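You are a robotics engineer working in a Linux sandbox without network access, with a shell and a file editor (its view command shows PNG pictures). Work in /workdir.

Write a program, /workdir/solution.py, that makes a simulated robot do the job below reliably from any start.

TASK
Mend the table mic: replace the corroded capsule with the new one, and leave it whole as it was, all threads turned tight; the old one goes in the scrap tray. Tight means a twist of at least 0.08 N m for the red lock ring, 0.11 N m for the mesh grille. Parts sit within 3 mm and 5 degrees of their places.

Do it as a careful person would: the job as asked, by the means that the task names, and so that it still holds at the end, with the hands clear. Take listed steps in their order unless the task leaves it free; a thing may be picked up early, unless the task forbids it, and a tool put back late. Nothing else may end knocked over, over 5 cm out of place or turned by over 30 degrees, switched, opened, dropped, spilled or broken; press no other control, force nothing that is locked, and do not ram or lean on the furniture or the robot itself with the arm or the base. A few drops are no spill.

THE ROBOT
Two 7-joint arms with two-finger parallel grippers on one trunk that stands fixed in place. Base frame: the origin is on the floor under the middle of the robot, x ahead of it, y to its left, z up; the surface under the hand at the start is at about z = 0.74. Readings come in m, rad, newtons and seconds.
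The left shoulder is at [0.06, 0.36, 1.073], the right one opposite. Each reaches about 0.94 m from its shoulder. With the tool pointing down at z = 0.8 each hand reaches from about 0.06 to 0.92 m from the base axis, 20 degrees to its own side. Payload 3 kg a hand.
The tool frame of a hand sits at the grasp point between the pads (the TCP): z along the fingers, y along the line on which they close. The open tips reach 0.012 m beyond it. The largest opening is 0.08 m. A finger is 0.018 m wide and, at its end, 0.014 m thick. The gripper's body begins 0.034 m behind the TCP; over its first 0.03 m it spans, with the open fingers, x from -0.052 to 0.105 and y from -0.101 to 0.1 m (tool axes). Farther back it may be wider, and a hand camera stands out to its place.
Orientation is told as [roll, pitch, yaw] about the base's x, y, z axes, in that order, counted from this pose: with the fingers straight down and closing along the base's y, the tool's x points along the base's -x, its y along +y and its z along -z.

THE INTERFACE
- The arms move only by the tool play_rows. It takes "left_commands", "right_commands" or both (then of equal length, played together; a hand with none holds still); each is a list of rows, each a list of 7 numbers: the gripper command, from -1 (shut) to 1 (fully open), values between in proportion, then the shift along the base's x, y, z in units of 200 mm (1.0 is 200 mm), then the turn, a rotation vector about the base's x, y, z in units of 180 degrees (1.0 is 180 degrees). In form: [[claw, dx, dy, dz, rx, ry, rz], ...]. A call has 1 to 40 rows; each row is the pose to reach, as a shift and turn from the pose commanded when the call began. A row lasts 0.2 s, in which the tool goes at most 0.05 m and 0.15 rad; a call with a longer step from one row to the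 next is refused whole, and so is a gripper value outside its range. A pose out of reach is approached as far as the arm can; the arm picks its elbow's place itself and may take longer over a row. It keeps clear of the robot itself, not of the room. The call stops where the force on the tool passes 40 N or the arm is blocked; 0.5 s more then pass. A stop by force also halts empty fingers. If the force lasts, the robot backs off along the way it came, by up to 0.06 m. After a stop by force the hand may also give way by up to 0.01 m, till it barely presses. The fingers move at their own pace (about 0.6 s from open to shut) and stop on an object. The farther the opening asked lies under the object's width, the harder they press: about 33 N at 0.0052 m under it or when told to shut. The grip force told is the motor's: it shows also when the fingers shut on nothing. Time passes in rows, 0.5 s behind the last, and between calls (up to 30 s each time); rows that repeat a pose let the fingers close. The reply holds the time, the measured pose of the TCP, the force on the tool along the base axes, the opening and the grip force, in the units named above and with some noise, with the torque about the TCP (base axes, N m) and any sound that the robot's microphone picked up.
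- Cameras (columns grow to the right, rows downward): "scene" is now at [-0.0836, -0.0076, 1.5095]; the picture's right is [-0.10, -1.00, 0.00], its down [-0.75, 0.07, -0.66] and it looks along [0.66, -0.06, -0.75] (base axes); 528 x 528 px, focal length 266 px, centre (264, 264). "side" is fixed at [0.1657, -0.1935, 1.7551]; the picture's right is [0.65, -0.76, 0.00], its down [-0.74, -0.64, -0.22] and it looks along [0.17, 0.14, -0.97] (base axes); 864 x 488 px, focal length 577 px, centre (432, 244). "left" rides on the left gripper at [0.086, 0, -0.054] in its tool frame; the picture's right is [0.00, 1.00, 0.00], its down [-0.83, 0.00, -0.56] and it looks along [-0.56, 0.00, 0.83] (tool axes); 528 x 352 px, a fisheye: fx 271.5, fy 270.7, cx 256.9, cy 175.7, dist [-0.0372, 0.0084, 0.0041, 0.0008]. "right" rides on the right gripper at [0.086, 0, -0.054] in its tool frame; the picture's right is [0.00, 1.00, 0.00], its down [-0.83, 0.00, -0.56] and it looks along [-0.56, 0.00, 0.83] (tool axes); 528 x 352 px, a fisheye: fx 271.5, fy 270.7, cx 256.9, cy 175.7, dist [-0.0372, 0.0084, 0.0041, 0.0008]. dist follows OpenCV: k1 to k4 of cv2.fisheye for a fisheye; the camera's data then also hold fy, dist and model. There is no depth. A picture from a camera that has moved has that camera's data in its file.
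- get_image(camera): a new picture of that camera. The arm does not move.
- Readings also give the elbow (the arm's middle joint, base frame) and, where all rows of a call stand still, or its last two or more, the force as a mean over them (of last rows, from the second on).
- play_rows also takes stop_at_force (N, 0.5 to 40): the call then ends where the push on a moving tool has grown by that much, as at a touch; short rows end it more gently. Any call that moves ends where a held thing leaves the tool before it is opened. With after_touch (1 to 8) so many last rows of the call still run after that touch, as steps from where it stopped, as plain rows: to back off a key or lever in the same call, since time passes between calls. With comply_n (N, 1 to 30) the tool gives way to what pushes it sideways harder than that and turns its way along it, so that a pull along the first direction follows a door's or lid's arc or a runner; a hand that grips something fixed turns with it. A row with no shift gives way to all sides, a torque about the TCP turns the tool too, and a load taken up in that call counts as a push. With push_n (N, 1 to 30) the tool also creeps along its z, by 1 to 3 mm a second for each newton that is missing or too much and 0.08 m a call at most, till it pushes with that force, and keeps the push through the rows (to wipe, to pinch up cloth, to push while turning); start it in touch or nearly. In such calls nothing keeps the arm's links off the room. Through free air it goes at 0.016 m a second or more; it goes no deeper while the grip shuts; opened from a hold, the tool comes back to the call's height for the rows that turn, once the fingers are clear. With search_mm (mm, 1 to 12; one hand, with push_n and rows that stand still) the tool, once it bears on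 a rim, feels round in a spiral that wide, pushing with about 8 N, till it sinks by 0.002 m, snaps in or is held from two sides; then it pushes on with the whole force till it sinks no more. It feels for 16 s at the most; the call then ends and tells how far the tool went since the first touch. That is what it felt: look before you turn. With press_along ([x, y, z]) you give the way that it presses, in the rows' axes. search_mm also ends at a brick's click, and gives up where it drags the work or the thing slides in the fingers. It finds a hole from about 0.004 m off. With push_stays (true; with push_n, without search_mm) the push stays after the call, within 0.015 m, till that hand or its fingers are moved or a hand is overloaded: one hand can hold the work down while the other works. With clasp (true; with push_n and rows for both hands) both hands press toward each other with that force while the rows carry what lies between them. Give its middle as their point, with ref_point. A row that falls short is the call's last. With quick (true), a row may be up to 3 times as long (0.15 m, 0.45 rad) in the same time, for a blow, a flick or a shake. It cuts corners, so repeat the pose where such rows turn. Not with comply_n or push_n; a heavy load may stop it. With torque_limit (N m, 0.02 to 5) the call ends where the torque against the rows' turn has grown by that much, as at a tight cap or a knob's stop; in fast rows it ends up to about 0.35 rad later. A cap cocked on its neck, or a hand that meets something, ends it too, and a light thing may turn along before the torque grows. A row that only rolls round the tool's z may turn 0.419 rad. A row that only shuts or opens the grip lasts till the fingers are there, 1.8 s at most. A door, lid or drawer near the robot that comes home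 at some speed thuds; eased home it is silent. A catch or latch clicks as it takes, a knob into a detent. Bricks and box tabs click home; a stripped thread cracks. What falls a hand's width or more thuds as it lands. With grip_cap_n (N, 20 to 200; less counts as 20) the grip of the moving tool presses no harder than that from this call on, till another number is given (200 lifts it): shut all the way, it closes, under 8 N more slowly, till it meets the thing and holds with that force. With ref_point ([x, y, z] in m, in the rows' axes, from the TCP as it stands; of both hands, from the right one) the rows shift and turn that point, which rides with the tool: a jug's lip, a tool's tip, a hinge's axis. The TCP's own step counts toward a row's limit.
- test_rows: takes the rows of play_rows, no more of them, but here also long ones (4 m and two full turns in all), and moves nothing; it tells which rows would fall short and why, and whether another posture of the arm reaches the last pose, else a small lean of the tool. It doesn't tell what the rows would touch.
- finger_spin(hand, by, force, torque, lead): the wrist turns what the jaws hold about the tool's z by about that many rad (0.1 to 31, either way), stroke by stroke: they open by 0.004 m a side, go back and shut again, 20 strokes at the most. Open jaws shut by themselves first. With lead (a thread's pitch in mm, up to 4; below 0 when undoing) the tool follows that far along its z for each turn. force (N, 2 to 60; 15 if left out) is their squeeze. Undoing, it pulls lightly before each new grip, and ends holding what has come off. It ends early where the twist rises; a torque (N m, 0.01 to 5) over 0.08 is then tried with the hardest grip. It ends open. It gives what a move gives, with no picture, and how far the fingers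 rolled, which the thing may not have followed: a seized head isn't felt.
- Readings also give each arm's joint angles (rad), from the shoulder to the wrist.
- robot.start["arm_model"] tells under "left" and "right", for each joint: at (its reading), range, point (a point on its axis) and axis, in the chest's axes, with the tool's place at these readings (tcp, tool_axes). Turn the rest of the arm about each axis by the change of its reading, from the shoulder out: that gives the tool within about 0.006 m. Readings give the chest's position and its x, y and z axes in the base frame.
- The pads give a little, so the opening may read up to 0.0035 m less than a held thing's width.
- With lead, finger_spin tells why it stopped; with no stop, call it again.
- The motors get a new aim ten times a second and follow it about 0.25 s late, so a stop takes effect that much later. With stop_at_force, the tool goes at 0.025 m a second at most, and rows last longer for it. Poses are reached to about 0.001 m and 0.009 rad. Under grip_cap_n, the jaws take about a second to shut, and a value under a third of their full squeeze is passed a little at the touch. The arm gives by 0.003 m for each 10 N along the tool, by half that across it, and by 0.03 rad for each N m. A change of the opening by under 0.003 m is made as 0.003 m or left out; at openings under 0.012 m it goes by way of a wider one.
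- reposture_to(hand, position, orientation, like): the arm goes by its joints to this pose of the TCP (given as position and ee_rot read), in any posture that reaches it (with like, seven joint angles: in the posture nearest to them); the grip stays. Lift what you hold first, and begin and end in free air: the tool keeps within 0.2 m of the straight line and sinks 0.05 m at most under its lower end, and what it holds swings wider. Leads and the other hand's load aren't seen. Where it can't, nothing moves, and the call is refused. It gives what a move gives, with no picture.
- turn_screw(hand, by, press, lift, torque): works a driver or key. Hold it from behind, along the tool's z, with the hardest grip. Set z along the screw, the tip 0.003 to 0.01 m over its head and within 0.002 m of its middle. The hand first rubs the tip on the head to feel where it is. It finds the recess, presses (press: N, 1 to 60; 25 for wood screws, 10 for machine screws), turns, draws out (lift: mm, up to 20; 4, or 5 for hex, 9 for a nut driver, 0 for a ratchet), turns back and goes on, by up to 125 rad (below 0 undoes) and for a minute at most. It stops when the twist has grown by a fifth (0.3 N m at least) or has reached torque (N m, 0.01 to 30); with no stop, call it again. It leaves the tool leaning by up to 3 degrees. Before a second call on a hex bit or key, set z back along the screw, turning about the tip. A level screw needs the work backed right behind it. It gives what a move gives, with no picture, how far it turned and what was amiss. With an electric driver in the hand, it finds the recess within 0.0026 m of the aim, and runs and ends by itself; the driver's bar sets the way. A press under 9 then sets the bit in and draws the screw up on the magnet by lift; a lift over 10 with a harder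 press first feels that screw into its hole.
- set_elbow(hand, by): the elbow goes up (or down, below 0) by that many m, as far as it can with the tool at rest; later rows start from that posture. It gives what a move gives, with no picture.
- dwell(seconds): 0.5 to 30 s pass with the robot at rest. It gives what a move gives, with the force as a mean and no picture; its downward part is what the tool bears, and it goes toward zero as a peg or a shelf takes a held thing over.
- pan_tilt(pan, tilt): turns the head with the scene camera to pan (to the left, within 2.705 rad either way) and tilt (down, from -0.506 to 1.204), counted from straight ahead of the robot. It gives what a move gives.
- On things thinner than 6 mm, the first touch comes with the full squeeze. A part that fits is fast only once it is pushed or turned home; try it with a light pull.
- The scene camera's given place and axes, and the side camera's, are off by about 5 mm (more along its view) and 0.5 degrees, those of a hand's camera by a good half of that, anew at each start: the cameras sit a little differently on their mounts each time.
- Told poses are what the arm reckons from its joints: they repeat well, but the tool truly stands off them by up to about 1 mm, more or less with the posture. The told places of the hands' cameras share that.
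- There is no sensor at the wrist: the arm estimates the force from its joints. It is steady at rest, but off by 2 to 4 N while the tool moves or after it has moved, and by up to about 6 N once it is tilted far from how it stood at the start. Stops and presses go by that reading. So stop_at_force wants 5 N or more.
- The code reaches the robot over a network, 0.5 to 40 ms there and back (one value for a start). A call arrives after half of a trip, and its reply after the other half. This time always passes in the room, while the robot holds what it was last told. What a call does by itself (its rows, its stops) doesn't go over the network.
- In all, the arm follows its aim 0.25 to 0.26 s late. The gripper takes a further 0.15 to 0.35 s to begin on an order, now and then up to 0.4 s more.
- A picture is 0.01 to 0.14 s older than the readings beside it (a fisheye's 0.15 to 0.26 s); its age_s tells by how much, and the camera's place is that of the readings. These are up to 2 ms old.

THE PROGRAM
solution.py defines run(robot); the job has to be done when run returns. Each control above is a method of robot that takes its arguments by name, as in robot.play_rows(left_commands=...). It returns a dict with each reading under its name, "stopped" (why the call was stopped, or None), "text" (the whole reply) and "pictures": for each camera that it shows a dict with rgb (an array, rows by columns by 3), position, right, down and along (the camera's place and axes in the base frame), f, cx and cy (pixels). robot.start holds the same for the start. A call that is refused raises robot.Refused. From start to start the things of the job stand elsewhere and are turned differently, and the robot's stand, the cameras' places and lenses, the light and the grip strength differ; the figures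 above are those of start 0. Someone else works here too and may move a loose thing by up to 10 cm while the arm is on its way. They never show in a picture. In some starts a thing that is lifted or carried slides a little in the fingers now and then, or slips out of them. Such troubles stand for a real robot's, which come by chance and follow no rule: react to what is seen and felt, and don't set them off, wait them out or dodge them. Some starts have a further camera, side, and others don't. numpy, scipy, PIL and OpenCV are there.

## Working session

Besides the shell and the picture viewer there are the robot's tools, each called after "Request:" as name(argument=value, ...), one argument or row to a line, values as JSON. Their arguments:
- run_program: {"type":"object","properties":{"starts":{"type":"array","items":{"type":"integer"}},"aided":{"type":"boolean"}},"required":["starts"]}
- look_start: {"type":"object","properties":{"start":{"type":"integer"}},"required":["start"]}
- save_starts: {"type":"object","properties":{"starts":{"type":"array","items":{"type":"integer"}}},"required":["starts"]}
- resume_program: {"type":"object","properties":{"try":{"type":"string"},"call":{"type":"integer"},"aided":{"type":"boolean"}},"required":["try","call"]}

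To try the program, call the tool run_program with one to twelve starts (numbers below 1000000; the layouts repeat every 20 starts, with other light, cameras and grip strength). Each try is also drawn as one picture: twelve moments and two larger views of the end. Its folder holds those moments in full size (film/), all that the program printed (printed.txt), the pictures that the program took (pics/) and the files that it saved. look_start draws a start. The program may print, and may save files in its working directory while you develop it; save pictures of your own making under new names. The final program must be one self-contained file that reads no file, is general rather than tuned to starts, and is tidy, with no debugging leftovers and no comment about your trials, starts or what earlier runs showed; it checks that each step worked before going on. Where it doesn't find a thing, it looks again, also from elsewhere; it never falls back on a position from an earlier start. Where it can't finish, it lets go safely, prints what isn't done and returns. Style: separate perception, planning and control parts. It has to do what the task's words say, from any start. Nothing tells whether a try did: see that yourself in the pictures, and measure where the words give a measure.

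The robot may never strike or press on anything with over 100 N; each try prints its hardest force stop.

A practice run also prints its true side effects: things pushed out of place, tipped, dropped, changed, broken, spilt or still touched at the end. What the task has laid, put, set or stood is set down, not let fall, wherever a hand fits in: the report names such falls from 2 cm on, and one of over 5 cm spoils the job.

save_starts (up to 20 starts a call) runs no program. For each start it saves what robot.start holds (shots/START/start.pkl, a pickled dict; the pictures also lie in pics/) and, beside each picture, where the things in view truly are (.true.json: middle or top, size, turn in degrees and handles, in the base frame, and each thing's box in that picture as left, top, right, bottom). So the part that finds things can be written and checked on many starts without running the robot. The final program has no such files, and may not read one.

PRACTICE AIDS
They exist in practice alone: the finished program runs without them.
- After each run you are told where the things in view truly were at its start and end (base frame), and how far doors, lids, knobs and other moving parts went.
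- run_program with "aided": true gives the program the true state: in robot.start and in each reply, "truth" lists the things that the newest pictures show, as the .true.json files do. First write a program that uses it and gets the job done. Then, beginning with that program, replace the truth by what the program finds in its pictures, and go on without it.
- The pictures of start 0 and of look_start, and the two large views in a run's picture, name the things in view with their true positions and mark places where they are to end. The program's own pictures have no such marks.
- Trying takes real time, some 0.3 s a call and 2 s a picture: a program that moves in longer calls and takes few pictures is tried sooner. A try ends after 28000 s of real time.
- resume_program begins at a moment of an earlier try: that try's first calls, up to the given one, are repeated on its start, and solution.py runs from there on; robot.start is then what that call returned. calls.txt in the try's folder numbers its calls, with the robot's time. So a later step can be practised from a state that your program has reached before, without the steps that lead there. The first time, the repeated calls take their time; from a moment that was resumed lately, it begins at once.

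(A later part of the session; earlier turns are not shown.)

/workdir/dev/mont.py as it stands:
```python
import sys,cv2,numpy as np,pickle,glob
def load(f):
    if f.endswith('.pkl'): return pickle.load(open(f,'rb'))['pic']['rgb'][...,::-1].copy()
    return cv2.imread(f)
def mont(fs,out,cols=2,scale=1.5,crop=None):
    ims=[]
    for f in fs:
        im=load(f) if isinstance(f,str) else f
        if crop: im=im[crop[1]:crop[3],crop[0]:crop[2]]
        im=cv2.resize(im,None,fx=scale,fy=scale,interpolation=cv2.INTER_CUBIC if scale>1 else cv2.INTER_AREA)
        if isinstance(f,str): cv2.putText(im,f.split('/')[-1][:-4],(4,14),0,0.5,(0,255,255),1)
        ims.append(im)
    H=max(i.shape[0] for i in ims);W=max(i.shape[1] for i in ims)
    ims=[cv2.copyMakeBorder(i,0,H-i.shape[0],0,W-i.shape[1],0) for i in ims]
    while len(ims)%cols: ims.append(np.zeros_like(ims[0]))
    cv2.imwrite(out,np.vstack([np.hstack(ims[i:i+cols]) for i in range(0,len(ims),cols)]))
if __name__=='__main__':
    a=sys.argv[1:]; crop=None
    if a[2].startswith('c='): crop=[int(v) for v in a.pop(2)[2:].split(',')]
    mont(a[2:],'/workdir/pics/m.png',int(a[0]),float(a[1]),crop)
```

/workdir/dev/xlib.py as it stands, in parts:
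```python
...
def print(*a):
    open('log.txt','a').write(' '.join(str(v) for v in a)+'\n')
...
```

View /workdir/start0/pics/000_scene.png

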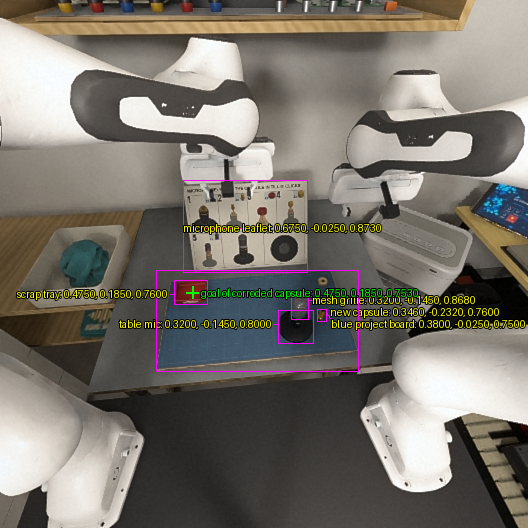

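```bash
cd /workdir/dev; python3 mont.py 3 1.1 ../runs/013_start2/x{01,03,14,15,16,17,18,19,12}*.pkl; cat ../shots/0/pics/*scene.true.json | head -c 3000; python3 -c "
import pickle
d=pickle.load(open('../shots/0/start.pkl','rb'))
print(d.keys()); print(d['arm_model']); print({k:{a:b for a,b in v.items() if a!='rgb'} for k,v in d['pictures'].items()})
"
```

```text
{"time_s": 0.0, "things": [{"name": "new capsule", "centre": [0.346, -0.232, 0.76], "size": [0.023, 0.023, 0.036], "yaw": 147.0, "tilt": 98, "foot_top_z": [0.746, 0.773], "box": [317, 309, 326, 321]}, {"name": "mesh grille", "centre": [0.32, -0.145, 0.868], "size": [0.044, 0.044, 0.068], "yaw": -90.0, "tilt": 0, "foot_top_z": [0.834, 0.902], "box": [291, 294, 308, 319]}, {"name": "scrap tray", "top": [0.475, 0.185, 0.753], "size": [0.088, 0.068], "yaw": -90.0}, {"name": "microphone leaflet", "centre": [0.675, -0.025, 0.873], "size": [0.42, 0.193, 0.265], "yaw": -90.0, "tilt": 0, "foot_top_z": [0.74, 1.005], "box": [183, 180, 307, 272]}, {"name": "table mic", "centre": [0.32, -0.145, 0.8], "size": [0.11, 0.11, 0.103], "yaw": -90.0, "tilt": 0, "foot_top_z": [0.749, 0.852], "box": [278, 310, 313, 343]}, {"name": "blue project board", "centre": [0.38, -0.025, 0.75], "size": [0.58, 0.31, 0.02], "yaw": -90.0, "tilt": 0, "foot_top_z": [0.74, 0.759], "box": [156, 270, 358, 371]}, {"name": "scrap tray", "centre": [0.475, 0.185, 0.76], "size": [0.1, 0.08, 0.022], "yaw": -90.0, "tilt": 0, "foot_top_z": [0.749, 0.771], "box": [174, 280, 207, 304]}]}dict_keys(['stopped', 'text', 't', 'left_position', 'left_ee_rot', 'left_contact_force', 'left_wrist_torque', 'left_width', 'left_gripper_force', 'left_joint angles', 'left_elbow', 'right_position', 'right_ee_rot', 'right_contact_force', 'right_wrist_torque', 'right_width', 'right_gripper_force',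 'right_joint angles', 'right_elbow', 'chest position', 'chest axes', 'head pan, tilt', 'pictures', 'arm_model'])
{'left': {'at': [0.59271, -0.05149, 0.08098, 1.96262, 0.00436, 1.23238, 0.67195], 'range': [[-2.86234, 2.86234], [-1.72788, 1.72788], [-2.86234, 2.86234], [0.10472, 3.03687], [-2.86234, 2.86234], [-0.57596, 3.12414], [-3.64774, 2.07694]], 'point': [[0.06, 0.36, 0.0], [0.06, 0.36, 0.0], [0.0465, 0.3691, 0.3156], [0.1109, 0.3177, 0.3198], [0.4154, 0.0748, 0.2694], [0.4154, 0.0748, 0.2694], [0.4841, 0.0202, 0.1622]], 'axis': [[0.0, 0.0, -1.0], [0.5587, 0.8294, 0.0], [0.0427, -0.0288, -0.9987], [0.6239, 0.7815, 0.0042], [-0.7375, 0.587, 0.3338], [0.6228, 0.7824, 0.0001], [0.0014, -0.0013, 1.0]], 'slides': [False, False, False, False, False, False, False], 'tcp': [0.484, 0.0203, 0.0622], 'tool_axes': [[-1.0, 0.0004, 0.0014], [0.0004, 1.0, 0.0013], [-0.0014, 0.0013, -1.0]]}, 'right': {'at': [0.04695, -0.54716, 0.08343, 2.53753, 0.04869, 1.15436, 0.09948], 'range': [[-2.86234, 2.86234], [-1.72788, 1.72788], [-2.86234, 2.86234], [0.10472, 3.03687], [-2.86234, 2.86234], [-0.57596, 3.12414], [-3.64774, 2.07694]], 'point': [[0.06, -0.36, 0.0], [0.06, -0.36, 0.0], [-0.1042, -0.3677, 0.2699], [-0.0344, -0.3575, 0.3126], [0.3475, -0.3158, 0.231], [0.3475, -0.3158, 0.231], [0.4346, -0.3071, 0.1237]], 'axis': [[0.0, 0.0, 1.0], [-0.0469, 0.9989, 0.0], [-0.5197, -0.0244, 0.854], [-0.1178, 0.9921, -0.0433], [0.9084, 0.09, -0.4084], [-0.0981, 0.9952, 0.0011], [-0.0043, 0.0007, -1.0]], 'slides': [False, False, False, False, False, False, False], 'tcp': [0.4342, -0.307, 0.0237], 'tool_axes': [[-1.0, 0.0012, 0.0043], [0.0012, 1.0, 0.0007], [-0.0043, 0.0007, -1.0]]}}
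{'scene': {'position': array([-0.0836, -0.0076,  1.5095]), 'right': array([-0.096 , -0.9954,  0.    ]), 'down': array([-0.7458,  0.072 , -0.6623]), 'along': array([ 0.6592, -0.0636, -0.7493]), 'f': 266.4, 'cx': 264.0, 'cy': 264.0, 'age_s': 0.031}, 'right': {'position': array([ 0.3477, -0.306 ,  1.151 ]), 'right': array([1.2e-03, 1.0e+00, 1.0e-04]), 'down': array([ 0.8302, -0.001 ,  0.5575]), 'along': array([ 5.575e-01, -5.000e-04, -8.302e-01]), 'f': 271.5, 'cx': 256.9, 'cy': 175.7, 'fy': 270.7, 'dist': array([-0.0372,  0.0084,  0.0041,  0.0008]), 'model': 'fisheye', 'age_s': 0.223}, 'left': {'position': array([0.397 , 0.0193, 1.1899]), 'right': array([4.e-04, 1.e+00, 1.e-03]), 'down': array([ 8.282e-01, -8.000e-04,  5.604e-01]), 'along': array([ 5.604e-01,  6.000e-04, -8.282e-01]), 'f': 271.5, 'cx': 256.9, 'cy': 175.7, 'fy': 270.7, 'dist': array([-0.0372,  0.0084,  0.0041,  0.0008]), 'model': 'fisheye', 'age_s': 0.239}, 'side': {'position': array([ 0.1657, -0.1935,  1.7551]), 'right': array([ 0.6527, -0.7576,  0.    ]), 'down': array([-0.7387, -0.6365, -0.222 ]), 'along': array([ 0.1682,  0.1449, -0.975 ]), 'f': 576.7, 'cx': 432.0, 'cy': 244.0, 'age_s': 0.053}}
```

View /workdir/pics/m.png

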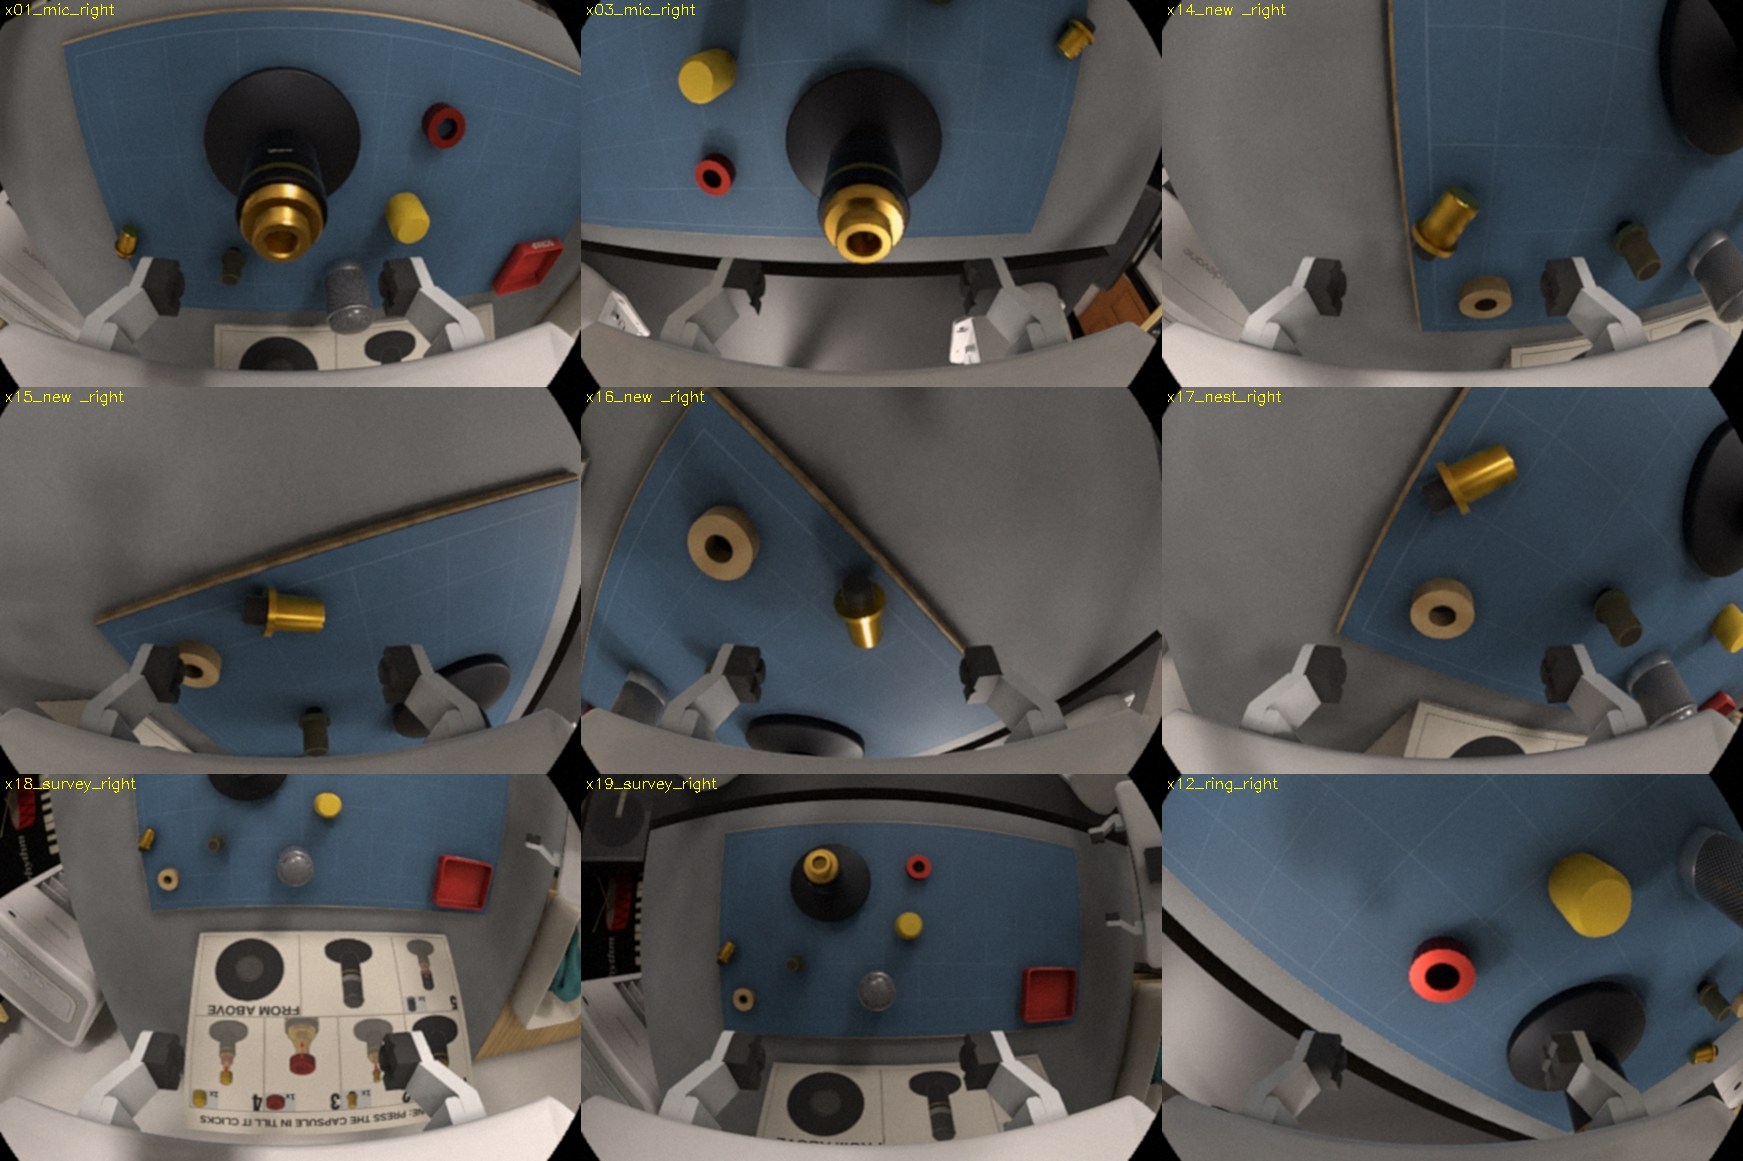

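```bash
cd /workdir/runs; for r in 005 006; do echo == $r; f=$(ls $r*/log.txt 2>/dev/null || ls $r*/printed.txt); cut -c1-190 $f | grep -v "^ *truth" | awk 'NR<=400' | grep -E "^ +T |lift|heard|spin" | head -40; done
```

```text
== 005
== 006
grip 107.2 r [0.3801, -0.0425, 0.9037] [ 1.5 -1.   3.2] F [-1.71, 1.14, -0.27] T [-0.11, -0.01, 0.08] w 0.0602 0.1 ['heard: thud', 'stops so far: 2, the hardest at 60 N']
```

```bash
cd /workdir/runs; cat ../dev/e9.py; cut -c1-200 011*/log.txt | head -70
```

```text
def run(robot):
    x=X(robot); R='right'
    done=0
    for k in range(6):
        x.width(R,0.044); x.roll(R,170); x.width(R,0,hold=1)
        for a in range(150,-11,-20):
            x.roll(R,a,turn=0.1,hold=3)
            x.pic('left','s'); x.brief('ring','table','corr')
            if x.thing('table')['yaw']<-110: return
grip 316.8 r [0.321, -0.1462, 0.8589] [129.7  -0.1   0.3] F [-1.25, 0.23, -0.78] T [-0.14, -0.1, 0.01] w 0.044 0.1 
roll 317.7 r [0.322, -0.1448, 0.859] [170.4  -0.2   0.3] F [0.3, 0.8, -0.1] T [-0.13, 0.11, -0.13] w 0.044 0.1 
grip 319.5 r [0.322, -0.1449, 0.859] [169.9  -0.2   0.3] F [-0.58, 0.91, -1.04] T [-0.17, 0.07, -0.05] w 0.0315 36.2 
roll 321.4 r [0.3216, -0.1458, 0.859] [149.9  -0.2   0.3] F [-1.67, -2.84, -0.4] T [-0.22, -0.07, -0.11] w 0.0315 36.0 
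   T ring: z0.854 y96.0 table: z0.8 y-89.0 corr: z0.862 y-88.0
roll 323.4 r [0.3212, -0.1462, 0.859] [129.9  -0.1   0.3] F [-2.75, -4.6, -1.51] T [0.0, 0.0, -0.05] w 0.0315 36.0 
   T ring: z0.854 y76.0 table: z0.801 y-89.0 corr: z0.862 y-88.0
roll 325.3 r [0.3208, -0.1465, 0.8589] [110.1  -0.1   0.3] F [-3.76, -3.94, -0.46] T [-0.09, 0.17, 0.03] w 0.0315 36.2 
   T ring: z0.854 y56.0 table: z0.801 y-89.0 corr: z0.862 y-88.0
roll 327.2 r [0.3207, -0.1463, 0.859] [89.9  0.   0.4] F [-3.81, -5.69, 0.9] T [-0.02, 0.31, 0.0] w 0.0315 35.8 
   T ring: z0.854 y36.0 table: z0.801 y-88.0 corr: z0.862 y-88.0
roll 329.1 r [0.3204, -0.1465, 0.8588] [69.9 -0.1  0.4] F [-4.48, -3.93, -0.32] T [-0.16, 0.21, 0.06] w 0.0315 35.8 
   T ring: z0.854 y16.0 table: z0.801 y-87.0 corr: z0.862 y-87.0
roll 331.1 r [0.3207, -0.1463, 0.8587] [49.9 -0.2  0.4] F [-5.76, -2.98, -0.74] T [-0.05, 0.25, 0.07] w 0.0315 36.4 
   T ring: z0.854 y-4.0 table: z0.801 y-87.0 corr: z0.862 y-86.0
roll 333.0 r [0.3205, -0.1454, 0.8587] [30.1 -0.1  0.5] F [-4.14, -2.91, -0.25] T [-0.04, 0.21, 0.05] w 0.0315 36.1 
   T ring: z0.854 y-24.0 table: z0.801 y-87.0 corr: z0.862 y-86.0
roll 334.9 r [0.3201, -0.1449, 0.8588] [ 9.9 -0.1  0.6] F [-4.83, 0.73, -1.22] T [0.0, 0.04, -0.11] w 0.0315 35.9 
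   T ring: z0.854 y-44.0 table: z0.8 y-87.0 corr: z0.862 y-86.0
roll 336.8 r [0.3212, -0.1446, 0.8585] [-10.2  -0.2   0.4] F [-3.34, 2.11, -1.13] T [-0.13, 0.08, -0.03] w 0.0315 36.2 
   T ring: z0.854 y-64.0 table: z0.8 y-86.0 corr: z0.862 y-85.0
grip 338.0 r [0.3215, -0.1449, 0.8587] [-10.2  -0.2   0.4] F [-1.83, 2.02, -2.6] T [-0.15, -0.01, -0.04] w 0.0435 0.0 
roll 340.2 r [0.3213, -0.145, 0.8587] [170.2  -0.3   0.2] F [-1.9, 1.5, -1.8] T [-0.23, -0.06, -0.07] w 0.0435 0.1 
grip 341.5 r [0.322, -0.1449, 0.8588] [170.2  -0.3   0.2] F [0.31, 2.26, -1.59] T [-0.36, 0.12, -0.02] w 0.0315 36.1 
roll 343.4 r [0.3222, -0.1446, 0.8587] [149.8  -0.3   0.3] F [-0.13, 6.63, -1.43] T [-0.28, 0.08, 0.0] w 0.0315 35.9 
   T ring: z0.854 y-84.0 table: z0.801 y-86.0 corr: z0.862 y-84.0
roll 345.3 r [0.3222, -0.1446, 0.8589] [129.9  -0.4   0.3] F [2.38, 4.81, -1.53] T [-0.23, 0.06, 0.06] w 0.0315 35.9 
   T ring: z0.854 y-104.0 table: z0.801 y-86.0 corr: z0.862 y-84.0
roll 347.2 r [0.3226, -0.1446, 0.8589] [109.9  -0.5   0.3] F [2.84, 4.96, -1.52] T [-0.17, 0.2, -0.07] w 0.0315 35.9 
   T ring: z0.854 y-124.0 table: z0.801 y-86.0 corr: z0.862 y-84.0
roll 349.2 r [0.3236, -0.1451, 0.8588] [89.9 -0.3  0.6] F [3.79, 2.36, -1.22] T [-0.27, 0.19, 0.04] w 0.0315 36.8 
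   T ring: z0.853 y-144.0 table: z0.801 y-87.0 corr: z0.862 y-85.0
roll 351.1 r [0.3233, -0.1454, 0.8591] [69.7 -0.3  0.5] F [4.27, 1.65, -1.89] T [-0.16, 0.12, 0.01] w 0.0315 36.3 
   T ring: z0.854 y-164.0 table: z0.801 y-87.0 corr: z0.862 y-85.0
roll 353.0 r [0.3229, -0.1459, 0.859] [49.8 -0.2  0.5] F [2.66, -0.36, -1.22] T [-0.02, 0.07, -0.1] w 0.0315 35.8 
   T ring: z0.854 y176.0 table: z0.801 y-88.0 corr: z0.862 y-86.0
roll 354.9 r [0.323, -0.146, 0.859] [29.8 -0.4  0.5] F [3.39, -1.16, -0.65] T [-0.28, 0.07, -0.1] w 0.0315 35.8 
   T ring: z0.854 y156.0 table: z0.801 y-88.0 corr: z0.862 y-86.0
roll 356.9 r [0.3228, -0.1463, 0.8589] [10.2 -0.4  0.5] F [2.21, -3.8, -1.82] T [-0.04, 0.08, -0.12] w 0.0315 35.6 
   T ring: z0.854 y137.0 table: z0.801 y-89.0 corr: z0.862 y-87.0
roll 358.8 r [0.3228, -0.1466, 0.859] [-10.1  -0.5   0.4] F [1.2, -6.53, -1.05] T [0.05, 0.14, 0.1] w 0.0315 36.3 
   T ring: z0.854 y117.0 table: z0.801 y-89.0 corr: z0.862 y-88.0
grip 360.6 r [0.323, -0.1479, 0.8585] [-10.3  -0.5   0.8] F [-1.19, 1.11, -1.25] T [-0.09, 0.06, 0.03] w 0.0435 0.1 
roll 362.7 r [0.3211, -0.1447, 0.8588] [170.3  -0.5   0.4] F [0.3, 1.6, -1.1] T [-0.09, 0.27, 0.02] w 0.0435 0.0 
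grip 364.5 r [0.3215, -0.1459, 0.8584] [170.1  -0.5   0.3] F [0.22, -2.01, -1.05] T [0.05, 0.24, 0.03] w 0.0315 35.8 
roll 366.4 r [0.3214, -0.1461, 0.8581] [149.8  -0.4   0. ] F [-1.03, -2.49, -1.39] T [0.0, 0.16, -0.05] w 0.0315 35.6 
   T ring: z0.853 y97.0 table: z0.801 y-90.0 corr: z0.862 y-88.0
roll 368.4 r [0.3213, -0.1456, 0.8581] [130.1  -0.3   0. ] F [-1.08, -1.55, -1.19] T [-0.13, 0.08, -0.01] w 0.0315 35.9 
   T ring: z0.853 y78.0 table: z0.801 y-90.0 corr: z0.862 y-88.0
roll 370.3 r [0.3212, -0.1455, 0.858] [110.1  -0.2   0. ] F [-1.28, -2.07, -1.98] T [-0.29, 0.19, 0.12] w 0.0315 36.1 
   T ring: z0.853 y58.0 table: z0.801 y-90.0 corr: z0.862 y-89.0
roll 372.2 r [0.3215, -0.145, 0.858] [90.1 -0.2  0.1] F [-3.51, 1.58, -1.64] T [-0.26, -0.09, 0.06] w 0.0315 36.2 
   T ring: z0.853 y38.0 table: z0.801 y-91.0 corr: z0.862 y-89.0
roll 374.9 r [0.3217, -0.1453, 0.858] [69.9 -0.3  0.2] F [-1.68, 1.33, -2.64] T [-0.21, -0.15, -0.02] w 0.0315 35.6 
   T ring: z0.853 y18.0 table: z0.801 y-91.0 corr: z0.862 y-89.0
roll 376.8 r [0.3219, -0.1452, 0.858] [50.2 -0.3  0.4] F [-0.46, 2.32, -5.97] T [-0.15, 0.08, 0.0] w 0.0315 35.9 
   T ring: z0.853 y-2.0 table: z0.801 y-97.0 corr: z0.862 y-96.0
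roll 378.7 r [0.3219, -0.1456, 0.8577] [30.2 -0.3  0.1] F [0.49, 1.63, -6.42] T [-0.2, 0.18, -0.06] w 0.0315 36.4 
   T ring: z0.853 y-21.0 table: z0.801 y-100.0 corr: z0.862 y-99.0
roll 380.6 r [0.322, -0.1448, 0.8576] [10.1 -0.3  0.2] F [-0.41, 1.27, -6.64] T [-0.21, 0.09, -0.08] w 0.0315 35.9 
   T ring: z0.853 y-42.0 table: z0.801 y-116.0 corr: z0.862 y-114.0
```

```bash
cd /workdir/runs; for r in 005 006 009 012; do echo == $r; cat $r*/calls.txt | head -3; ls $r*; done | head -60; cut -c1-170 005*/printed.txt | head -90
```

```text
== 005
1 1.8 s play_rows
2 4.4 s play_rows
3 7.7 s play_rows
calls.txt
film
film.png
pics
printed.txt
solution.py
x01_s_left.pkl
x02_s_left.pkl
x03_s_left.pkl
x04_s_left.pkl
x05_s_left.pkl
x06_s_left.pkl
x07_s_left.pkl
x08_s_left.pkl
x09_s_left.pkl
x10_lifted_left.pkl
x11_open_left.pkl
x12_open_right.pkl
== 006
1 1.8 s play_rows
2 4.4 s play_rows
3 7.7 s play_rows
calls.txt
film
film.png
log.txt
pics
printed.txt
solution.py
x01_foam_right.pkl
x02_foam_right.pkl
x03_foamup_left.pkl
x04_ring_left.pkl
x05_ring_right.pkl
x06_s_left.pkl
x07_s_left.pkl
x08_s_left.pkl
x09_s_left.pkl
x10_s_left.pkl
x11_s_left.pkl
x12_s_left.pkl
x13_s_left.pkl
x14_lifted_left.pkl
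x15_held_right.pkl
x16_cap_left.pkl
x17_cap_right.pkl
== 009
1 1.8 s play_rows
2 4.4 s play_rows
3 7.7 s play_rows
calls.txt
film
film.png
log.txt
pics
printed.txt
   truth new capsule [0.414, -0.297, 0.76] [0.023, 0.023, 0.036] 146.0 98 [0.746, 0.773]
   truth mesh grille [0.32, -0.145, 0.868] [0.044, 0.044, 0.068] -90.0 0 [0.834, 0.902]
   truth table mic [0.32, -0.145, 0.8] [0.11, 0.11, 0.103] -90.0 0 [0.749, 0.852]
move 1.8 l [0.4001, 0.2503, 1.0496] [ 0.   0.  -0.3] F [0.5, -0.6, 0.7] T [-0.04, 0.11, -0.03] w 0.08 0.0 
move 4.4 r [0.3193, -0.145, 0.96] [-0.1  0.   0. ] F [0.3, 0.0, -1.6] T [-0.04, 0.12, -0.04] w 0.08 0.1 
move 7.7 l [0.3207, 0.0343, 0.9524] [-90.2 -35.   -0.1] F [1.6, -1.6, -0.6] T [0.02, 0.1, -0.16] w 0.08 0.0 
move 9.0 r [0.3194, -0.1441, 0.8829] [0. 0. 0.] F [-0.08, 2.14, -0.93] T [-0.17, 0.04, 0.18] w 0.08 0.0 
grip 10.7 r [0.3193, -0.1449, 0.8827] [0.  0.  0.1] F [0.04, 1.04, -0.38] T [-0.14, 0.11, 0.2] w 0.0435 35.0 
roll 11.8 r [0.3194, -0.145, 0.8827] [1.9 0.1 0.2] F [-4.05, 2.12, 0.27] T [-0.12, -0.02, 0.02] w 0.0435 35.3 
roll 12.9 r [0.3194, -0.1451, 0.8827] [3.7 0.  0.2] F [-0.15, 1.27, -1.4] T [-0.11, 0.1, 0.0] w 0.0435 35.4 
roll 14.0 r [0.3194, -0.1451, 0.8828] [5.6 0.  0.2] F [-0.41, 2.17, -1.78] T [-0.22, 0.11, -0.04] w 0.0435 36.1 
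roll 15.2 r [0.3194, -0.1452, 0.8828] [8.7 0.  0.2] F [0.11, 1.42, -1.02] T [-0.24, 0.18, -0.01] w 0.0435 35.1 
roll 16.2 r [0.3194, -0.1453, 0.8828] [11.7  0.   0.2] F [-0.08, 0.94, -0.75] T [-0.21, 0.01, -0.02] w 0.0435 35.4 
roll 17.4 r [0.3194, -0.1454, 0.8828] [20.   0.   0.2] F [-0.76, 0.76, -1.84] T [-0.17, -0.01, -0.07] w 0.0435 35.2 
   truth mesh grille [0.32, -0.145, 0.868] [0.044, 0.044, 0.068] -70.0 0 [0.834, 0.902]
   truth table mic [0.32, -0.145, 0.8] [0.11, 0.11, 0.103] -90.0 0 [0.749, 0.852]
roll 19.7 r [0.3206, -0.145, 0.8834] [1.701e+02 2.000e-01 1.000e-01] F [3.49, 0.98, -1.24] T [-0.27, 0.14, 0.11] w 0.0435 35.3 
[0.642, -0.234, 0.056, 2.922, 0.019, 0.452, -2.29]
   truth mesh grille [0.32, -0.145, 0.869] [0.044, 0.044, 0.068] 80.0 0 [0.835, 0.903]
   truth table mic [0.32, -0.145, 0.801] [0.11, 0.11, 0.103] -90.0 0 [0.749, 0.852]
grip 21.6 r [0.3209, -0.145, 0.8833] [1.705e+02 1.000e-01 2.000e-01] F [-1.35, 0.82, -0.71] T [-0.11, 0.0, 0.02] w 0.0555 0.1 
roll 23.8 r [0.3198, -0.1452, 0.883] [-0.4 -0.1  0.2] F [-1.0, 1.7, -2.1] T [-0.21, -0.09, 0.12] w 0.0555 0.0 
grip 25.6 r [0.3199, -0.1447, 0.883] [ 0.  -0.1  0.1] F [-0.81, 2.11, -0.38] T [-0.25, -0.12, 0.04] w 0.043 35.8 
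roll 28.1 r [0.3201, -0.1447, 0.8835] [ 1.704e+02 -1.000e-01  0.000e+00] F [-1.0, 0.69, 2.54] T [-0.21, 0.09, -0.1] w 0.043 35.9 
[0.686, -0.234, 0.007, 2.92, 0.005, 0.456, -2.286]
   truth mesh grille [0.32, -0.145, 0.869] [0.044, 0.044, 0.068] -109.0 0 [0.835, 0.903]
   truth table mic [0.32, -0.145, 0.8] [0.11, 0.11, 0.103] -90.0 0 [0.749, 0.852]
grip 29.0 r [0.3201, -0.1449, 0.8825] [ 1.7e+02 -1.0e-01  0.0e+00] F [-0.67, 1.1, 0.64] T [-0.2, 0.03, -0.09] w 0.056 0.0 
roll 31.1 r [0.3198, -0.1451, 0.8827] [-0.4 -0.2  0. ] F [-0.9, -0.2, 0.8] T [0.01, 0.14, 0.03] w 0.056 0.0 
grip 32.9 r [0.3198, -0.1448, 0.8827] [-0.2 -0.2 -0.1] F [0.53, -0.62, 0.52] T [0.05, 0.28, 0.06] w 0.0428 35.9 
roll 35.4 r [0.3204, -0.1449, 0.8832] [ 1.699e+02 -2.000e-01 -1.000e-01] F [-0.39, 0.82, -0.88] T [0.01, 0.11, -0.02] w 0.0428 35.9 
[0.681, -0.232, 0.012, 2.922, 0.014, 0.452, -2.286]
   truth mesh grille [0.32, -0.145, 0.87] [0.044, 0.044, 0.068] 61.0 0 [0.836, 0.904]
   truth table mic [0.32, -0.145, 0.8] [0.11, 0.11, 0.103] -90.0 0 [0.749, 0.852]
grip 36.5 r [0.3204, -0.145, 0.8832] [ 1.699e+02 -2.000e-01 -1.000e-01] F [-0.47, 0.35, -0.92] T [0.0, 0.11, -0.04] w 0.0558 0.0 
roll 38.8 r [0.3196, -0.145, 0.883] [-0.4  0.   0.1] F [-0.1, 1.7, -1.4] T [-0.25, 0.02, -0.07] w 0.0558 0.0 
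grip 40.4 r [0.3198, -0.1446, 0.8831] [ 0.  -0.1  0. ] F [-0.35, 1.46, -0.99] T [-0.17, 0.0, -0.03] w 0.0435 35.9 
roll 42.9 r [0.3203, -0.1448, 0.8836] [ 1.702e+02  0.000e+00 -1.000e-01] F [2.44, 1.3, -0.26] T [-0.27, -0.08, -0.03] w 0.0435 36.5 
[0.674, -0.234, 0.019, 2.922, 0.012, 0.452, -2.288]
   truth mesh grille [0.32, -0.145, 0.87] [0.044, 0.044, 0.068] -129.0 0 [0.836, 0.904]
   truth table mic [0.32, -0.145, 0.801] [0.11, 0.11, 0.103] -90.0 0 [0.749, 0.852]
grip 44.0 r [0.3203, -0.1448, 0.8836] [ 1.702e+02  0.000e+00 -1.000e-01] F [-0.51, 2.04, -0.58] T [-0.21, -0.04, -0.04] w 0.0555 0.1 
roll 46.1 r [0.3198, -0.145, 0.8833] [-0.5 -0.2  0.1] F [-1.1, 1.6, -0.4] T [-0.2, -0.07, -0.04] w 0.0555 0.1 
grip 48.1 r [0.3199, -0.1448, 0.8828] [ 0.  -0.2  0. ] F [-1.4, 0.94, -1.61] T [0.0, -0.06, 0.01] w 0.043 36.4 
roll 50.6 r [0.3203, -0.1448, 0.8832] [ 1.698e+02 -1.000e-01 -1.000e-01] F [-0.01, 0.68, -1.83] T [-0.09, 0.07, 0.01] w 0.043 35.7 
[0.67, -0.232, 0.023, 2.922, 0.019, 0.454, -2.288]
   truth mesh grille [0.32, -0.145, 0.87] [0.044, 0.044, 0.068] 41.0 0 [0.836, 0.904]
   truth table mic [0.32, -0.145, 0.8] [0.11, 0.11, 0.103] -90.0 0 [0.749, 0.852]
grip 51.8 r [0.3203, -0.1448, 0.8833] [ 1.698e+02 -1.000e-01 -1.000e-01] F [-0.33, 0.72, -2.12] T [-0.09, 0.05, -0.03] w 0.056 0.1 
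roll 54.0 r [0.3203, -0.1453, 0.8828] [-0.3  0.2  0.1] F [-1.0, 0.9, -1.3] T [-0.07, 0.02, 0.01] w 0.056 0.1 
grip 55.8 r [0.3195, -0.1448, 0.883] [0. 0. 0.] F [-0.75, 0.66, -1.81] T [-0.01, 0.05, -0.04] w 0.0428 36.1 
roll 58.3 r [0.3203, -0.1449, 0.8836] [1.703e+02 1.000e-01 0.000e+00] F [2.54, 0.67, 1.48] T [-0.4, 0.05, 0.05] w 0.0428 35.9 
[0.665, -0.234, 0.031, 2.922, 0.014, 0.452, -2.29]
   truth mesh grille [0.32, -0.145, 0.871] [0.044, 0.044, 0.068] -149.0 0 [0.837, 0.905]
   truth table mic [0.32, -0.145, 0.801] [0.11, 0.11, 0.103] -90.0 0 [0.749, 0.852]
grip 59.8 r [0.3203, -0.1449, 0.8835] [170.5   0.    0. ] F [0.06, 1.86, -0.37] T [-0.34, 0.12, 0.01] w 0.0558 0.0 
roll 62.0 r [0.32, -0.1448, 0.8828] [-0.1 -0.1  0.1] F [0.0, 1.2, -1.1] T [-0.15, 0.14, 0.04] w 0.0558 0.1 
grip 63.9 r [0.3199, -0.1447, 0.8828] [-0.1 -0.1  0.1] F [-0.4, 0.98, -0.97] T [-0.15, 0.1, 0.07] w 0.0435 36.2 
roll 66.4 r [0.3197, -0.145, 0.883] [170.1   0.    0. ] F [-0.85, 1.22, -0.81] T [-0.12, -0.04, 0.01] w 0.0435 36.2 
[0.695, -0.232, -0.003, 2.923, 0.0, 0.452, -2.278]
   truth mesh grille [0.32, -0.145, 0.871] [0.044, 0.044, 0.068] 22.0 0 [0.837, 0.905]
   truth table mic [0.32, -0.145, 0.8] [0.11, 0.11, 0.103] -90.0 0 [0.749, 0.852]
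grip 67.5 r [0.3197, -0.145, 0.883] [170.1   0.    0. ] F [-0.92, 1.39, -0.67] T [-0.11, -0.06, 0.0] w 0.0555 0.0 
roll 69.6 r [0.3191, -0.1451, 0.883] [-0.5 -0.2  0.1] F [-1.2, 1.1, 0.1] T [-0.09, 0.02, 0.18] w 0.0555 0.0 
grip 71.4 r [0.3194, -0.145, 0.883] [-0.1 -0.2  0.1] F [-1.41, 1.2, -1.16] T [-0.08, 0.02, 0.2] w 0.043 35.9 
roll 73.9 r [0.3194, -0.1446, 0.883] [1.699e+02 0.000e+00 1.000e-01] F [0.43, 1.89, -1.28] T [-0.15, 0.11, 0.01] w 0.043 36.2 
[0.684, -0.232, 0.01, 2.922, 0.002, 0.454, -2.274]
   truth mesh grille [0.319, -0.145, 0.871] [0.044, 0.044, 0.068] -168.0 0 [0.837, 0.905]
   truth table mic [0.32, -0.145, 0.8] [0.11, 0.11, 0.103] -90.0 0 [0.749, 0.852]
move 76.3 r [0.3198, -0.1449, 0.9] [1.699e+02 0.000e+00 1.000e-01] F [-0.6, 0.6, -3.8] T [-0.08, 0.06, -0.09] w 0.043 35.9 
move 77.2 r [0.3196, -0.1452, 0.9695] [169.9   0.    0.2] F [-0.2, 0.9, -3.8] T [-0.04, 0.09, -0.05] w 0.043 35.9 
   truth yellow foam liner [0.32, -0.145, 0.874] [0.033, 0.033, 0.03] -90.0 0 [0.858, 0.889]
   truth new capsule [0.415, -0.295, 0.76] [0.023, 0.023, 0.036] 95.0 98 [0.744, 0.775]
   truth red lock ring [0.32, -0.145, 0.852] [0.032, 0.032, 0.014] -90.0 0 [0.845, 0.858]
   truth mesh grille [0.319, -0.145, 0.958] [0.044, 0.044, 0.068] -168.0 0 [0.924, 0.992]
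   truth table mic [0.32, -0.145, 0.8] [0.11, 0.11, 0.103] -90.0 0 [0.749, 0.852]
move 82.3 r [0.4599, -0.085, 0.9695] [ 0.3 -0.1  0. ] F [-2.0, 1.4, -0.8] T [-0.21, -0.2, -0.02] w 0.043 35.8 
move 83.6 r [0.4591, -0.0848, 0.8102] [ 0.3 -0.3  0. ] F [-1.8, 2.6, -0.4] T [-0.25, -0.15, -0.04] w 0.043 35.9 
move 86.2 r [0.4595, -0.0844, 0.795] [0.  0.1 0. ] F [-1.6, 2.0, -0.4] T [-0.25, -0.15, 0.14] w 0.043 36.0 ["stopped in row 10 (right hand): the force on the tool changed
grip 87.3 r [0.4595, -0.0844, 0.795] [0.  0.1 0.1] F [-1.5, 2.07, -0.08] T [-0.26, -0.13, 0.14] w 0.08 0.0 
move 88.7 r [0.46, -0.0845, 0.9503] [-0.1  0.   0.1] F [-1.5, 1.0, -1.8] T [-0.03, -0.11, -0.07] w 0.08 0.0 
move 90.0 r [0.3204, -0.1455, 0.9492] [ 0.  -0.1  0.2] F [0.8, 1.2, -0.8] T [0.07, 0.14, -0.01] w 0.08 0.1 
   truth yellow foam liner [0.32, -0.145, 0.874] [0.033, 0.033, 0.03] -90.0 0 [0.858, 0.889]
   truth new capsule [0.415, -0.295, 0.76] [0.023, 0.023, 0.036] 95.0 98 [0.744, 0.775]
   truth red lock ring [0.32, -0.145, 0.852] [0.032, 0.032, 0.014] -90.0 0 [0.845, 0.858]
   truth mesh grille [0.459, -0.085, 0.783] [0.044, 0.044, 0.068] 22.0 0 [0.749, 0.817]
   truth table mic [0.32, -0.145, 0.8] [0.11, 0.11, 0.103] -90.0 0 [0.749, 0.852]
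move 91.1 r [0.3201, -0.145, 0.8998] [0.  0.1 0. ] F [-0.8, 0.7, -0.6] T [-0.02, 0.04, -0.01] w 0.08 0.1 
   truth yellow foam liner [0.32, -0.145, 0.874] [0.033, 0.033, 0.03] -90.0 0 [0.858, 0.889]
   truth new capsule [0.415, -0.295, 0.76] [0.023, 0.023, 0.036] 95.0 98 [0.744, 0.775]
```

```bash
cd /workdir/runs; cat ../dev/e7.py; cut -c1-200 009*/log.txt | head -50; cat ../dev/e8.py; cut -c1-200 010*/log.txt | head -24
```

```text
def run(robot):
    x=X(robot); R='right'; x.grip[R]=-1
    m=A(0.3195,-0.1457,0)
    x.move(R,A(m[0],m[1],0.882),0,hold=3)
    for z in (0.872,0.865,0.864,0.863,0.862,0.861,0.860,0.859):
        x.z(R,z,hold=3,step=0.001)
    x.pic('left','in'); x.show('corr','table')
    for z in (0.868,0.870,0.871,0.872,0.873,0.874,0.875,0.876,0.878):
        x.z(R,z,hold=3,step=0.001)
    x.pic('left','in'); x.show('corr','table')
    x.z(R,0.872,step=0.001,hold=1)
    x.move(R,hold=15,push_n=25,full=True)
    x.width(R,0.05); x.z(R,0.93)
    x.pic('left','in'); x.show('corr','table','ring')
    r=A(*x.thing('ring')['centre'])
    x.move('left',A(0.32,0.25,0.95),[-90,-45,0])
    x.move(R,A(r[0],r[1],0.93),90); x.z(R,0.7635); x.width(R,0); x.z(R,0.92)
    x.move(R,A(m[0],m[1],0.92),170); x.z(R,0.89,hold=1); x.pic('left','ringon'); x.show('ring','corr')
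    x.z(R,0.858,step=0.001,stop_at_force=6); x.pic('left','ringon'); x.show('ring','corr')
move 204.5 r [0.3195, -0.1455, 0.882] [-0.1 -0.1 -0.1] F [0.46, 0.73, -2.18] T [0.05, 0.17, 0.05] w 0.0163 36.6 
move 207.8 r [0.3195, -0.1456, 0.8723] [-0.1 -0.1 -0.1] F [-1.66, 0.2, -0.15] T [-0.08, -0.05, 0.13] w 0.0163 36.1 
move 210.5 r [0.3197, -0.1452, 0.8706] [-0.1 -0.2 -0.1] F [-5.21, 0.89, 14.35] T [-0.15, 0.07, 0.07] w 0.0163 35.7 
move 212.0 r [0.3198, -0.1452, 0.8705] [-0.1 -0.2 -0.1] F [-6.04, 0.0, 17.51] T [-0.18, 0.04, 0.07] w 0.0163 36.3 
move 213.5 r [0.3195, -0.1452, 0.8698] [-0.1 -0.2  0. ] F [-6.37, -1.33, 18.51] T [-0.09, 0.13, 0.0] w 0.0163 35.5 ['heard: snap']
move 215.0 r [0.3196, -0.1452, 0.8697] [-0.1 -0.2  0. ] F [-5.83, -2.07, 20.97] T [-0.1, 0.13, 0.0] w 0.0163 35.4 
move 216.5 r [0.3197, -0.1451, 0.8697] [-0.1 -0.3  0. ] F [-6.76, -3.16, 24.09] T [-0.07, 0.12, -0.01] w 0.0163 36.4 
move 218.0 r [0.3198, -0.145, 0.8696] [-0.1 -0.4  0. ] F [-7.75, -4.22, 27.26] T [-0.1, 0.12, 0.0] w 0.0163 35.8 
move 219.5 r [0.32, -0.145, 0.8695] [-0.1 -0.4  0. ] F [-8.71, -5.35, 30.44] T [-0.12, 0.07, -0.01] w 0.0163 36.0 
   truth corroded capsule [0.32, -0.145, 0.86] [0.023, 0.023, 0.036] -89.0 0 [0.843, 0.878]
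   truth table mic [0.32, -0.145, 0.8] [0.11, 0.11, 0.103] -89.0 0 [0.749, 0.852]
move 222.7 r [0.3199, -0.145, 0.8695] [-0.1 -0.4  0. ] F [2.12, 2.07, 1.39] T [-0.02, -0.01, 0.02] w 0.0163 36.2 
move 224.4 r [0.3199, -0.1451, 0.8695] [-0.1 -0.3  0. ] F [0.81, 4.19, -3.99] T [-0.03, -0.03, 0.0] w 0.0163 36.0 
move 225.9 r [0.3199, -0.1456, 0.8715] [-0.1 -0.1  0. ] F [1.47, 3.65, -1.84] T [-0.11, 0.24, -0.06] w 0.0163 35.6 ['heard: pop']
move 227.4 r [0.3198, -0.1456, 0.8724] [-0.1 -0.1 -0.1] F [0.59, 1.56, -2.33] T [-0.11, 0.16, -0.06] w 0.0163 35.9 
move 228.9 r [0.32, -0.1455, 0.8733] [-0.1 -0.1 -0.1] F [-0.92, 1.01, -2.79] T [-0.14, 0.11, -0.06] w 0.0163 35.1 
move 230.4 r [0.32, -0.1454, 0.8744] [-0.1 -0.1 -0.1] F [-1.38, 0.8, -2.16] T [-0.11, 0.02, -0.08] w 0.0163 35.4 
move 231.9 r [0.3199, -0.1456, 0.8753] [-0.1 -0.1 -0.1] F [-1.26, 0.61, -1.39] T [-0.13, 0.02, -0.09] w 0.0163 35.7 
move 233.4 r [0.32, -0.1457, 0.8761] [-0.1 -0.1 -0.1] F [-0.32, 1.8, -2.04] T [-0.26, 0.11, -0.08] w 0.0163 36.0 
move 235.1 r [0.3196, -0.1458, 0.8781] [-0.1 -0.1 -0.1] F [-0.69, 2.02, -2.13] T [-0.33, 0.03, -0.15] w 0.0163 36.0 
   truth corroded capsule [0.32, -0.146, 0.869] [0.023, 0.023, 0.036] -89.0 0 [0.851, 0.887]
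   truth table mic [0.32, -0.145, 0.8] [0.11, 0.11, 0.103] -89.0 0 [0.749, 0.852]
move 237.3 r [0.3196, -0.1455, 0.8722] [-0.1 -0.1 -0.1] F [0.2, 1.7, 0.0] T [-0.23, 0.08, 0.06] w 0.0163 36.1 
move FULL t: 241.0
left_position: [0.3199, 0.1502, 0.9006]
left_ee_rot: [0.0, -0.784, -1.569]
left_contact_force: [0.8, 0.1, 1.1]
left_mean force: [0.86, 0.03, 1.01]
left_wrist_torque: [-0.03, 0.11, 0.0]
left_width: 0.08
left_gripper_force: 0.1
left_joint angles: [1.538, -0.656, -1.115, 3.033, 1.056, 0.143, -2.189]
left_elbow: [0.1291, 0.5259, 1.3459]
right_position: [0.3198, -0.1453, 0.8695]
right_ee_rot: [0.0, -0.005, -0.002]
right_contact_force: [-6.2, -1.5, 24.3]
right_mean force: [-5.97, -1.84, 23.01]
right_wrist_torque: [-0.32, 0.21, 0.0]
right_width: 0.0163
right_gripper_force: 35.9
right_joint angles: [0.136, -0.213, 0.641, 2.918, 0.314, 0.408, 0.478]
right_elbow: [0.0509, -0.3119, 1.3959]
right joints allow a turn about the tool's z of: [2.094, -4.363]
chest position: [-0.0005, 0.0, 1.0729]
chest axes: [[1.0, 0.0, 0.0004], [0.0, 1.0, 0.0], [-0.0004, 0.0, 1.0]]
head pan, tilt: [-0.131, 0.934]
heard: snap
stops so far: 5, the hardest at 60 N
grip 243.3 r [0.3198, -0.1451, 0.8705] [-0.1 -0.3  0. ] F [-1.15, 1.26, -1.25] T [-0.21, 0.05, 0.04] w 0.0503 0.0 ['heard: pop']
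move 244.3 r [0.3195, -0.1456, 0.921] [-0.1  0.1  0.1] F [-0.2, 1.9, -2.4] T [-0.29, 0.2, 0.02] w 0.0503 0.2 
def run(robot):
    x=X(robot); R='right'
    m=A(0.3197,-0.1455,0)
    r=A(0.299,-0.027,0)
    x.move(R,A(r[0],r[1],0.93),225,g=0.3); x.z(R,0.7635); x.width(R,0); x.z(R,0.92)
    x.move(R,A(m[0],m[1],0.92),170); x.z(R,0.895,hold=1); x.pic('left','ringon'); x.show('ring','corr')
    x.z(R,0.858,step=0.001,stop_at_force=6); x.pic('left','ringon'); x.show('ring','corr')
    x.width(R,0.044); x.z(R,0.860,hold=1);x.pic('left','ringon'); x.show('ring','corr')
    for k in range(8):
        x.width(R,0,hold=1)
        r=x.roll(R,0,turn=0.1,torque_limit=0.06)
        x.pic('left','s'); x.show('ring','table','corr')
        if r['stopped']: break
        x.width(R,0.044); x.roll(R,170)
    for t in (0.06,0.09,0.12,0.15,0.2,0.25,0.3):
        print('limit',t)
        r=x.roll(R,x.cmd[R][1][0]-15,turn=0.02,torque_limit=t)
        x.pic('left','s'); x.show('ring','table','corr')
move 253.6 r [0.2989, -0.0265, 0.9298] [225.3  -0.2   0. ] F [0.5, 1.3, -2.4] T [-0.14, 0.05, 0.01] w 0.0532 0.1 
move 255.1 r [0.2988, -0.0269, 0.7629] [225.1  -0.2   0. ] F [-0.3, 0.3, -0.9] T [-0.15, 0.09, 0.02] w 0.0532 0.1 
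grip 256.7 r [0.2989, -0.0269, 0.7631] [225.1  -0.2  -0.1] F [0.32, 0.24, -1.07] T [-0.14, 0.17, -0.04] w 0.031 36.0 
move 258.0 r [0.2989, -0.0276, 0.9196] [225.1  -0.2  -0.1] F [-1.1, 0.3, -2.0] T [-0.13, 0.07, -0.02] w 0.031 36.4 
move 260.1 r [0.3195, -0.1455, 0.9192] [170.4  -0.4  -0.2] F [-0.5, 2.1, -0.6] T [-0.21, 0.12, -0.06] w 0.0312 36.0 
move 261.1 r [0.3199, -0.1458, 0.8947] [170.2  -0.2  -0.1] F [0.7, 0.3, -2.5] T [0.02, 0.23, 0.02] w 0.0312 35.9 
   truth red lock ring [0.32, -0.146, 0.887] [0.032, 0.032, 0.014] -32.0 1 [0.88, 0.894]
   truth corroded capsule [0.32, -0.145, 0.862] [0.023, 0.023, 0.036] -88.0 0 [0.844, 0.879]
move 268.6 r [0.3195, -0.1451, 0.8621] [170.1  -0.2   0. ] F [-0.9, 1.8, -0.6] T [-0.21, -0.01, 0.11] w 0.0312 35.8 ['stopped in row 35 (right hand): the force on the tool changed by as much as was as
   truth red lock ring [0.319, -0.145, 0.855] [0.032, 0.032, 0.014] -31.0 0 [0.848, 0.862]
   truth corroded capsule [0.32, -0.145, 0.862] [0.023, 0.023, 0.036] -88.0 0 [0.844, 0.879]
grip 269.7 r [0.3195, -0.1451, 0.8621] [170.1  -0.2   0. ] F [-0.75, 1.72, -0.65] T [-0.14, -0.03, 0.12] w 0.0442 0.1 
move 270.6 r [0.3196, -0.1453, 0.8603] [170.1  -0.2   0. ] F [0.6, 1.7, 0.1] T [-0.18, 0.08, 0.19] w 0.0442 0.0 
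   truth red lock ring [0.319, -0.145, 0.855] [0.032, 0.032, 0.014] -31.0 0 [0.848, 0.861]
   truth corroded capsule [0.32, -0.145, 0.862] [0.023, 0.023, 0.036] -88.0 0 [0.844, 0.879]
grip 271.9 r [0.3196, -0.1452, 0.8603] [170.1  -0.2   0. ] F [0.71, 1.74, -0.03] T [-0.17, 0.1, 0.2] w 0.0315 35.8 
roll 278.8 r [0.3197, -0.1452, 0.8598] [ 0.1 -0.3  0. ] F [0.1, 3.3, -1.8] T [-0.4, 0.18, 0.08] w 0.0315 36.3 
   truth red lock ring [0.319, -0.145, 0.854] [0.032, 0.032, 0.014] 159.0 0 [0.848, 0.861]
   truth corroded capsule [0.32, -0.145, 0.862] [0.023, 0.023, 0.036] -89.0 0 [0.844, 0.879]
   truth table mic [0.319, -0.145, 0.8] [0.11, 0.11, 0.103] -89.0 0 [0.749, 0.852]
grip 279.9 r [0.3199, -0.1452, 0.8603] [ 0.1 -0.3  0. ] F [-0.11, 2.64, -1.8] T [-0.18, 0.01, -0.01] w 0.0445 0.1 
roll 282.1 r [0.3197, -0.1451, 0.8604] [170.3  -0.2  -0.3] F [-0.7, 1.0, -2.1] T [-0.26, 0.08, 0.2] w 0.0445 0.0 
grip 283.4 r [0.3198, -0.1453, 0.8604] [170.2  -0.2  -0.3] F [-1.36, 0.86, -1.05] T [-0.31, 0.0, 0.21] w 0.031 35.8 
roll 289.9 r [0.3195, -0.1452, 0.86] [ 0.  -0.3 -0.2] F [0.9, 1.6, -0.8] T [-0.19, 0.14, -0.01] w 0.031 36.1 
```

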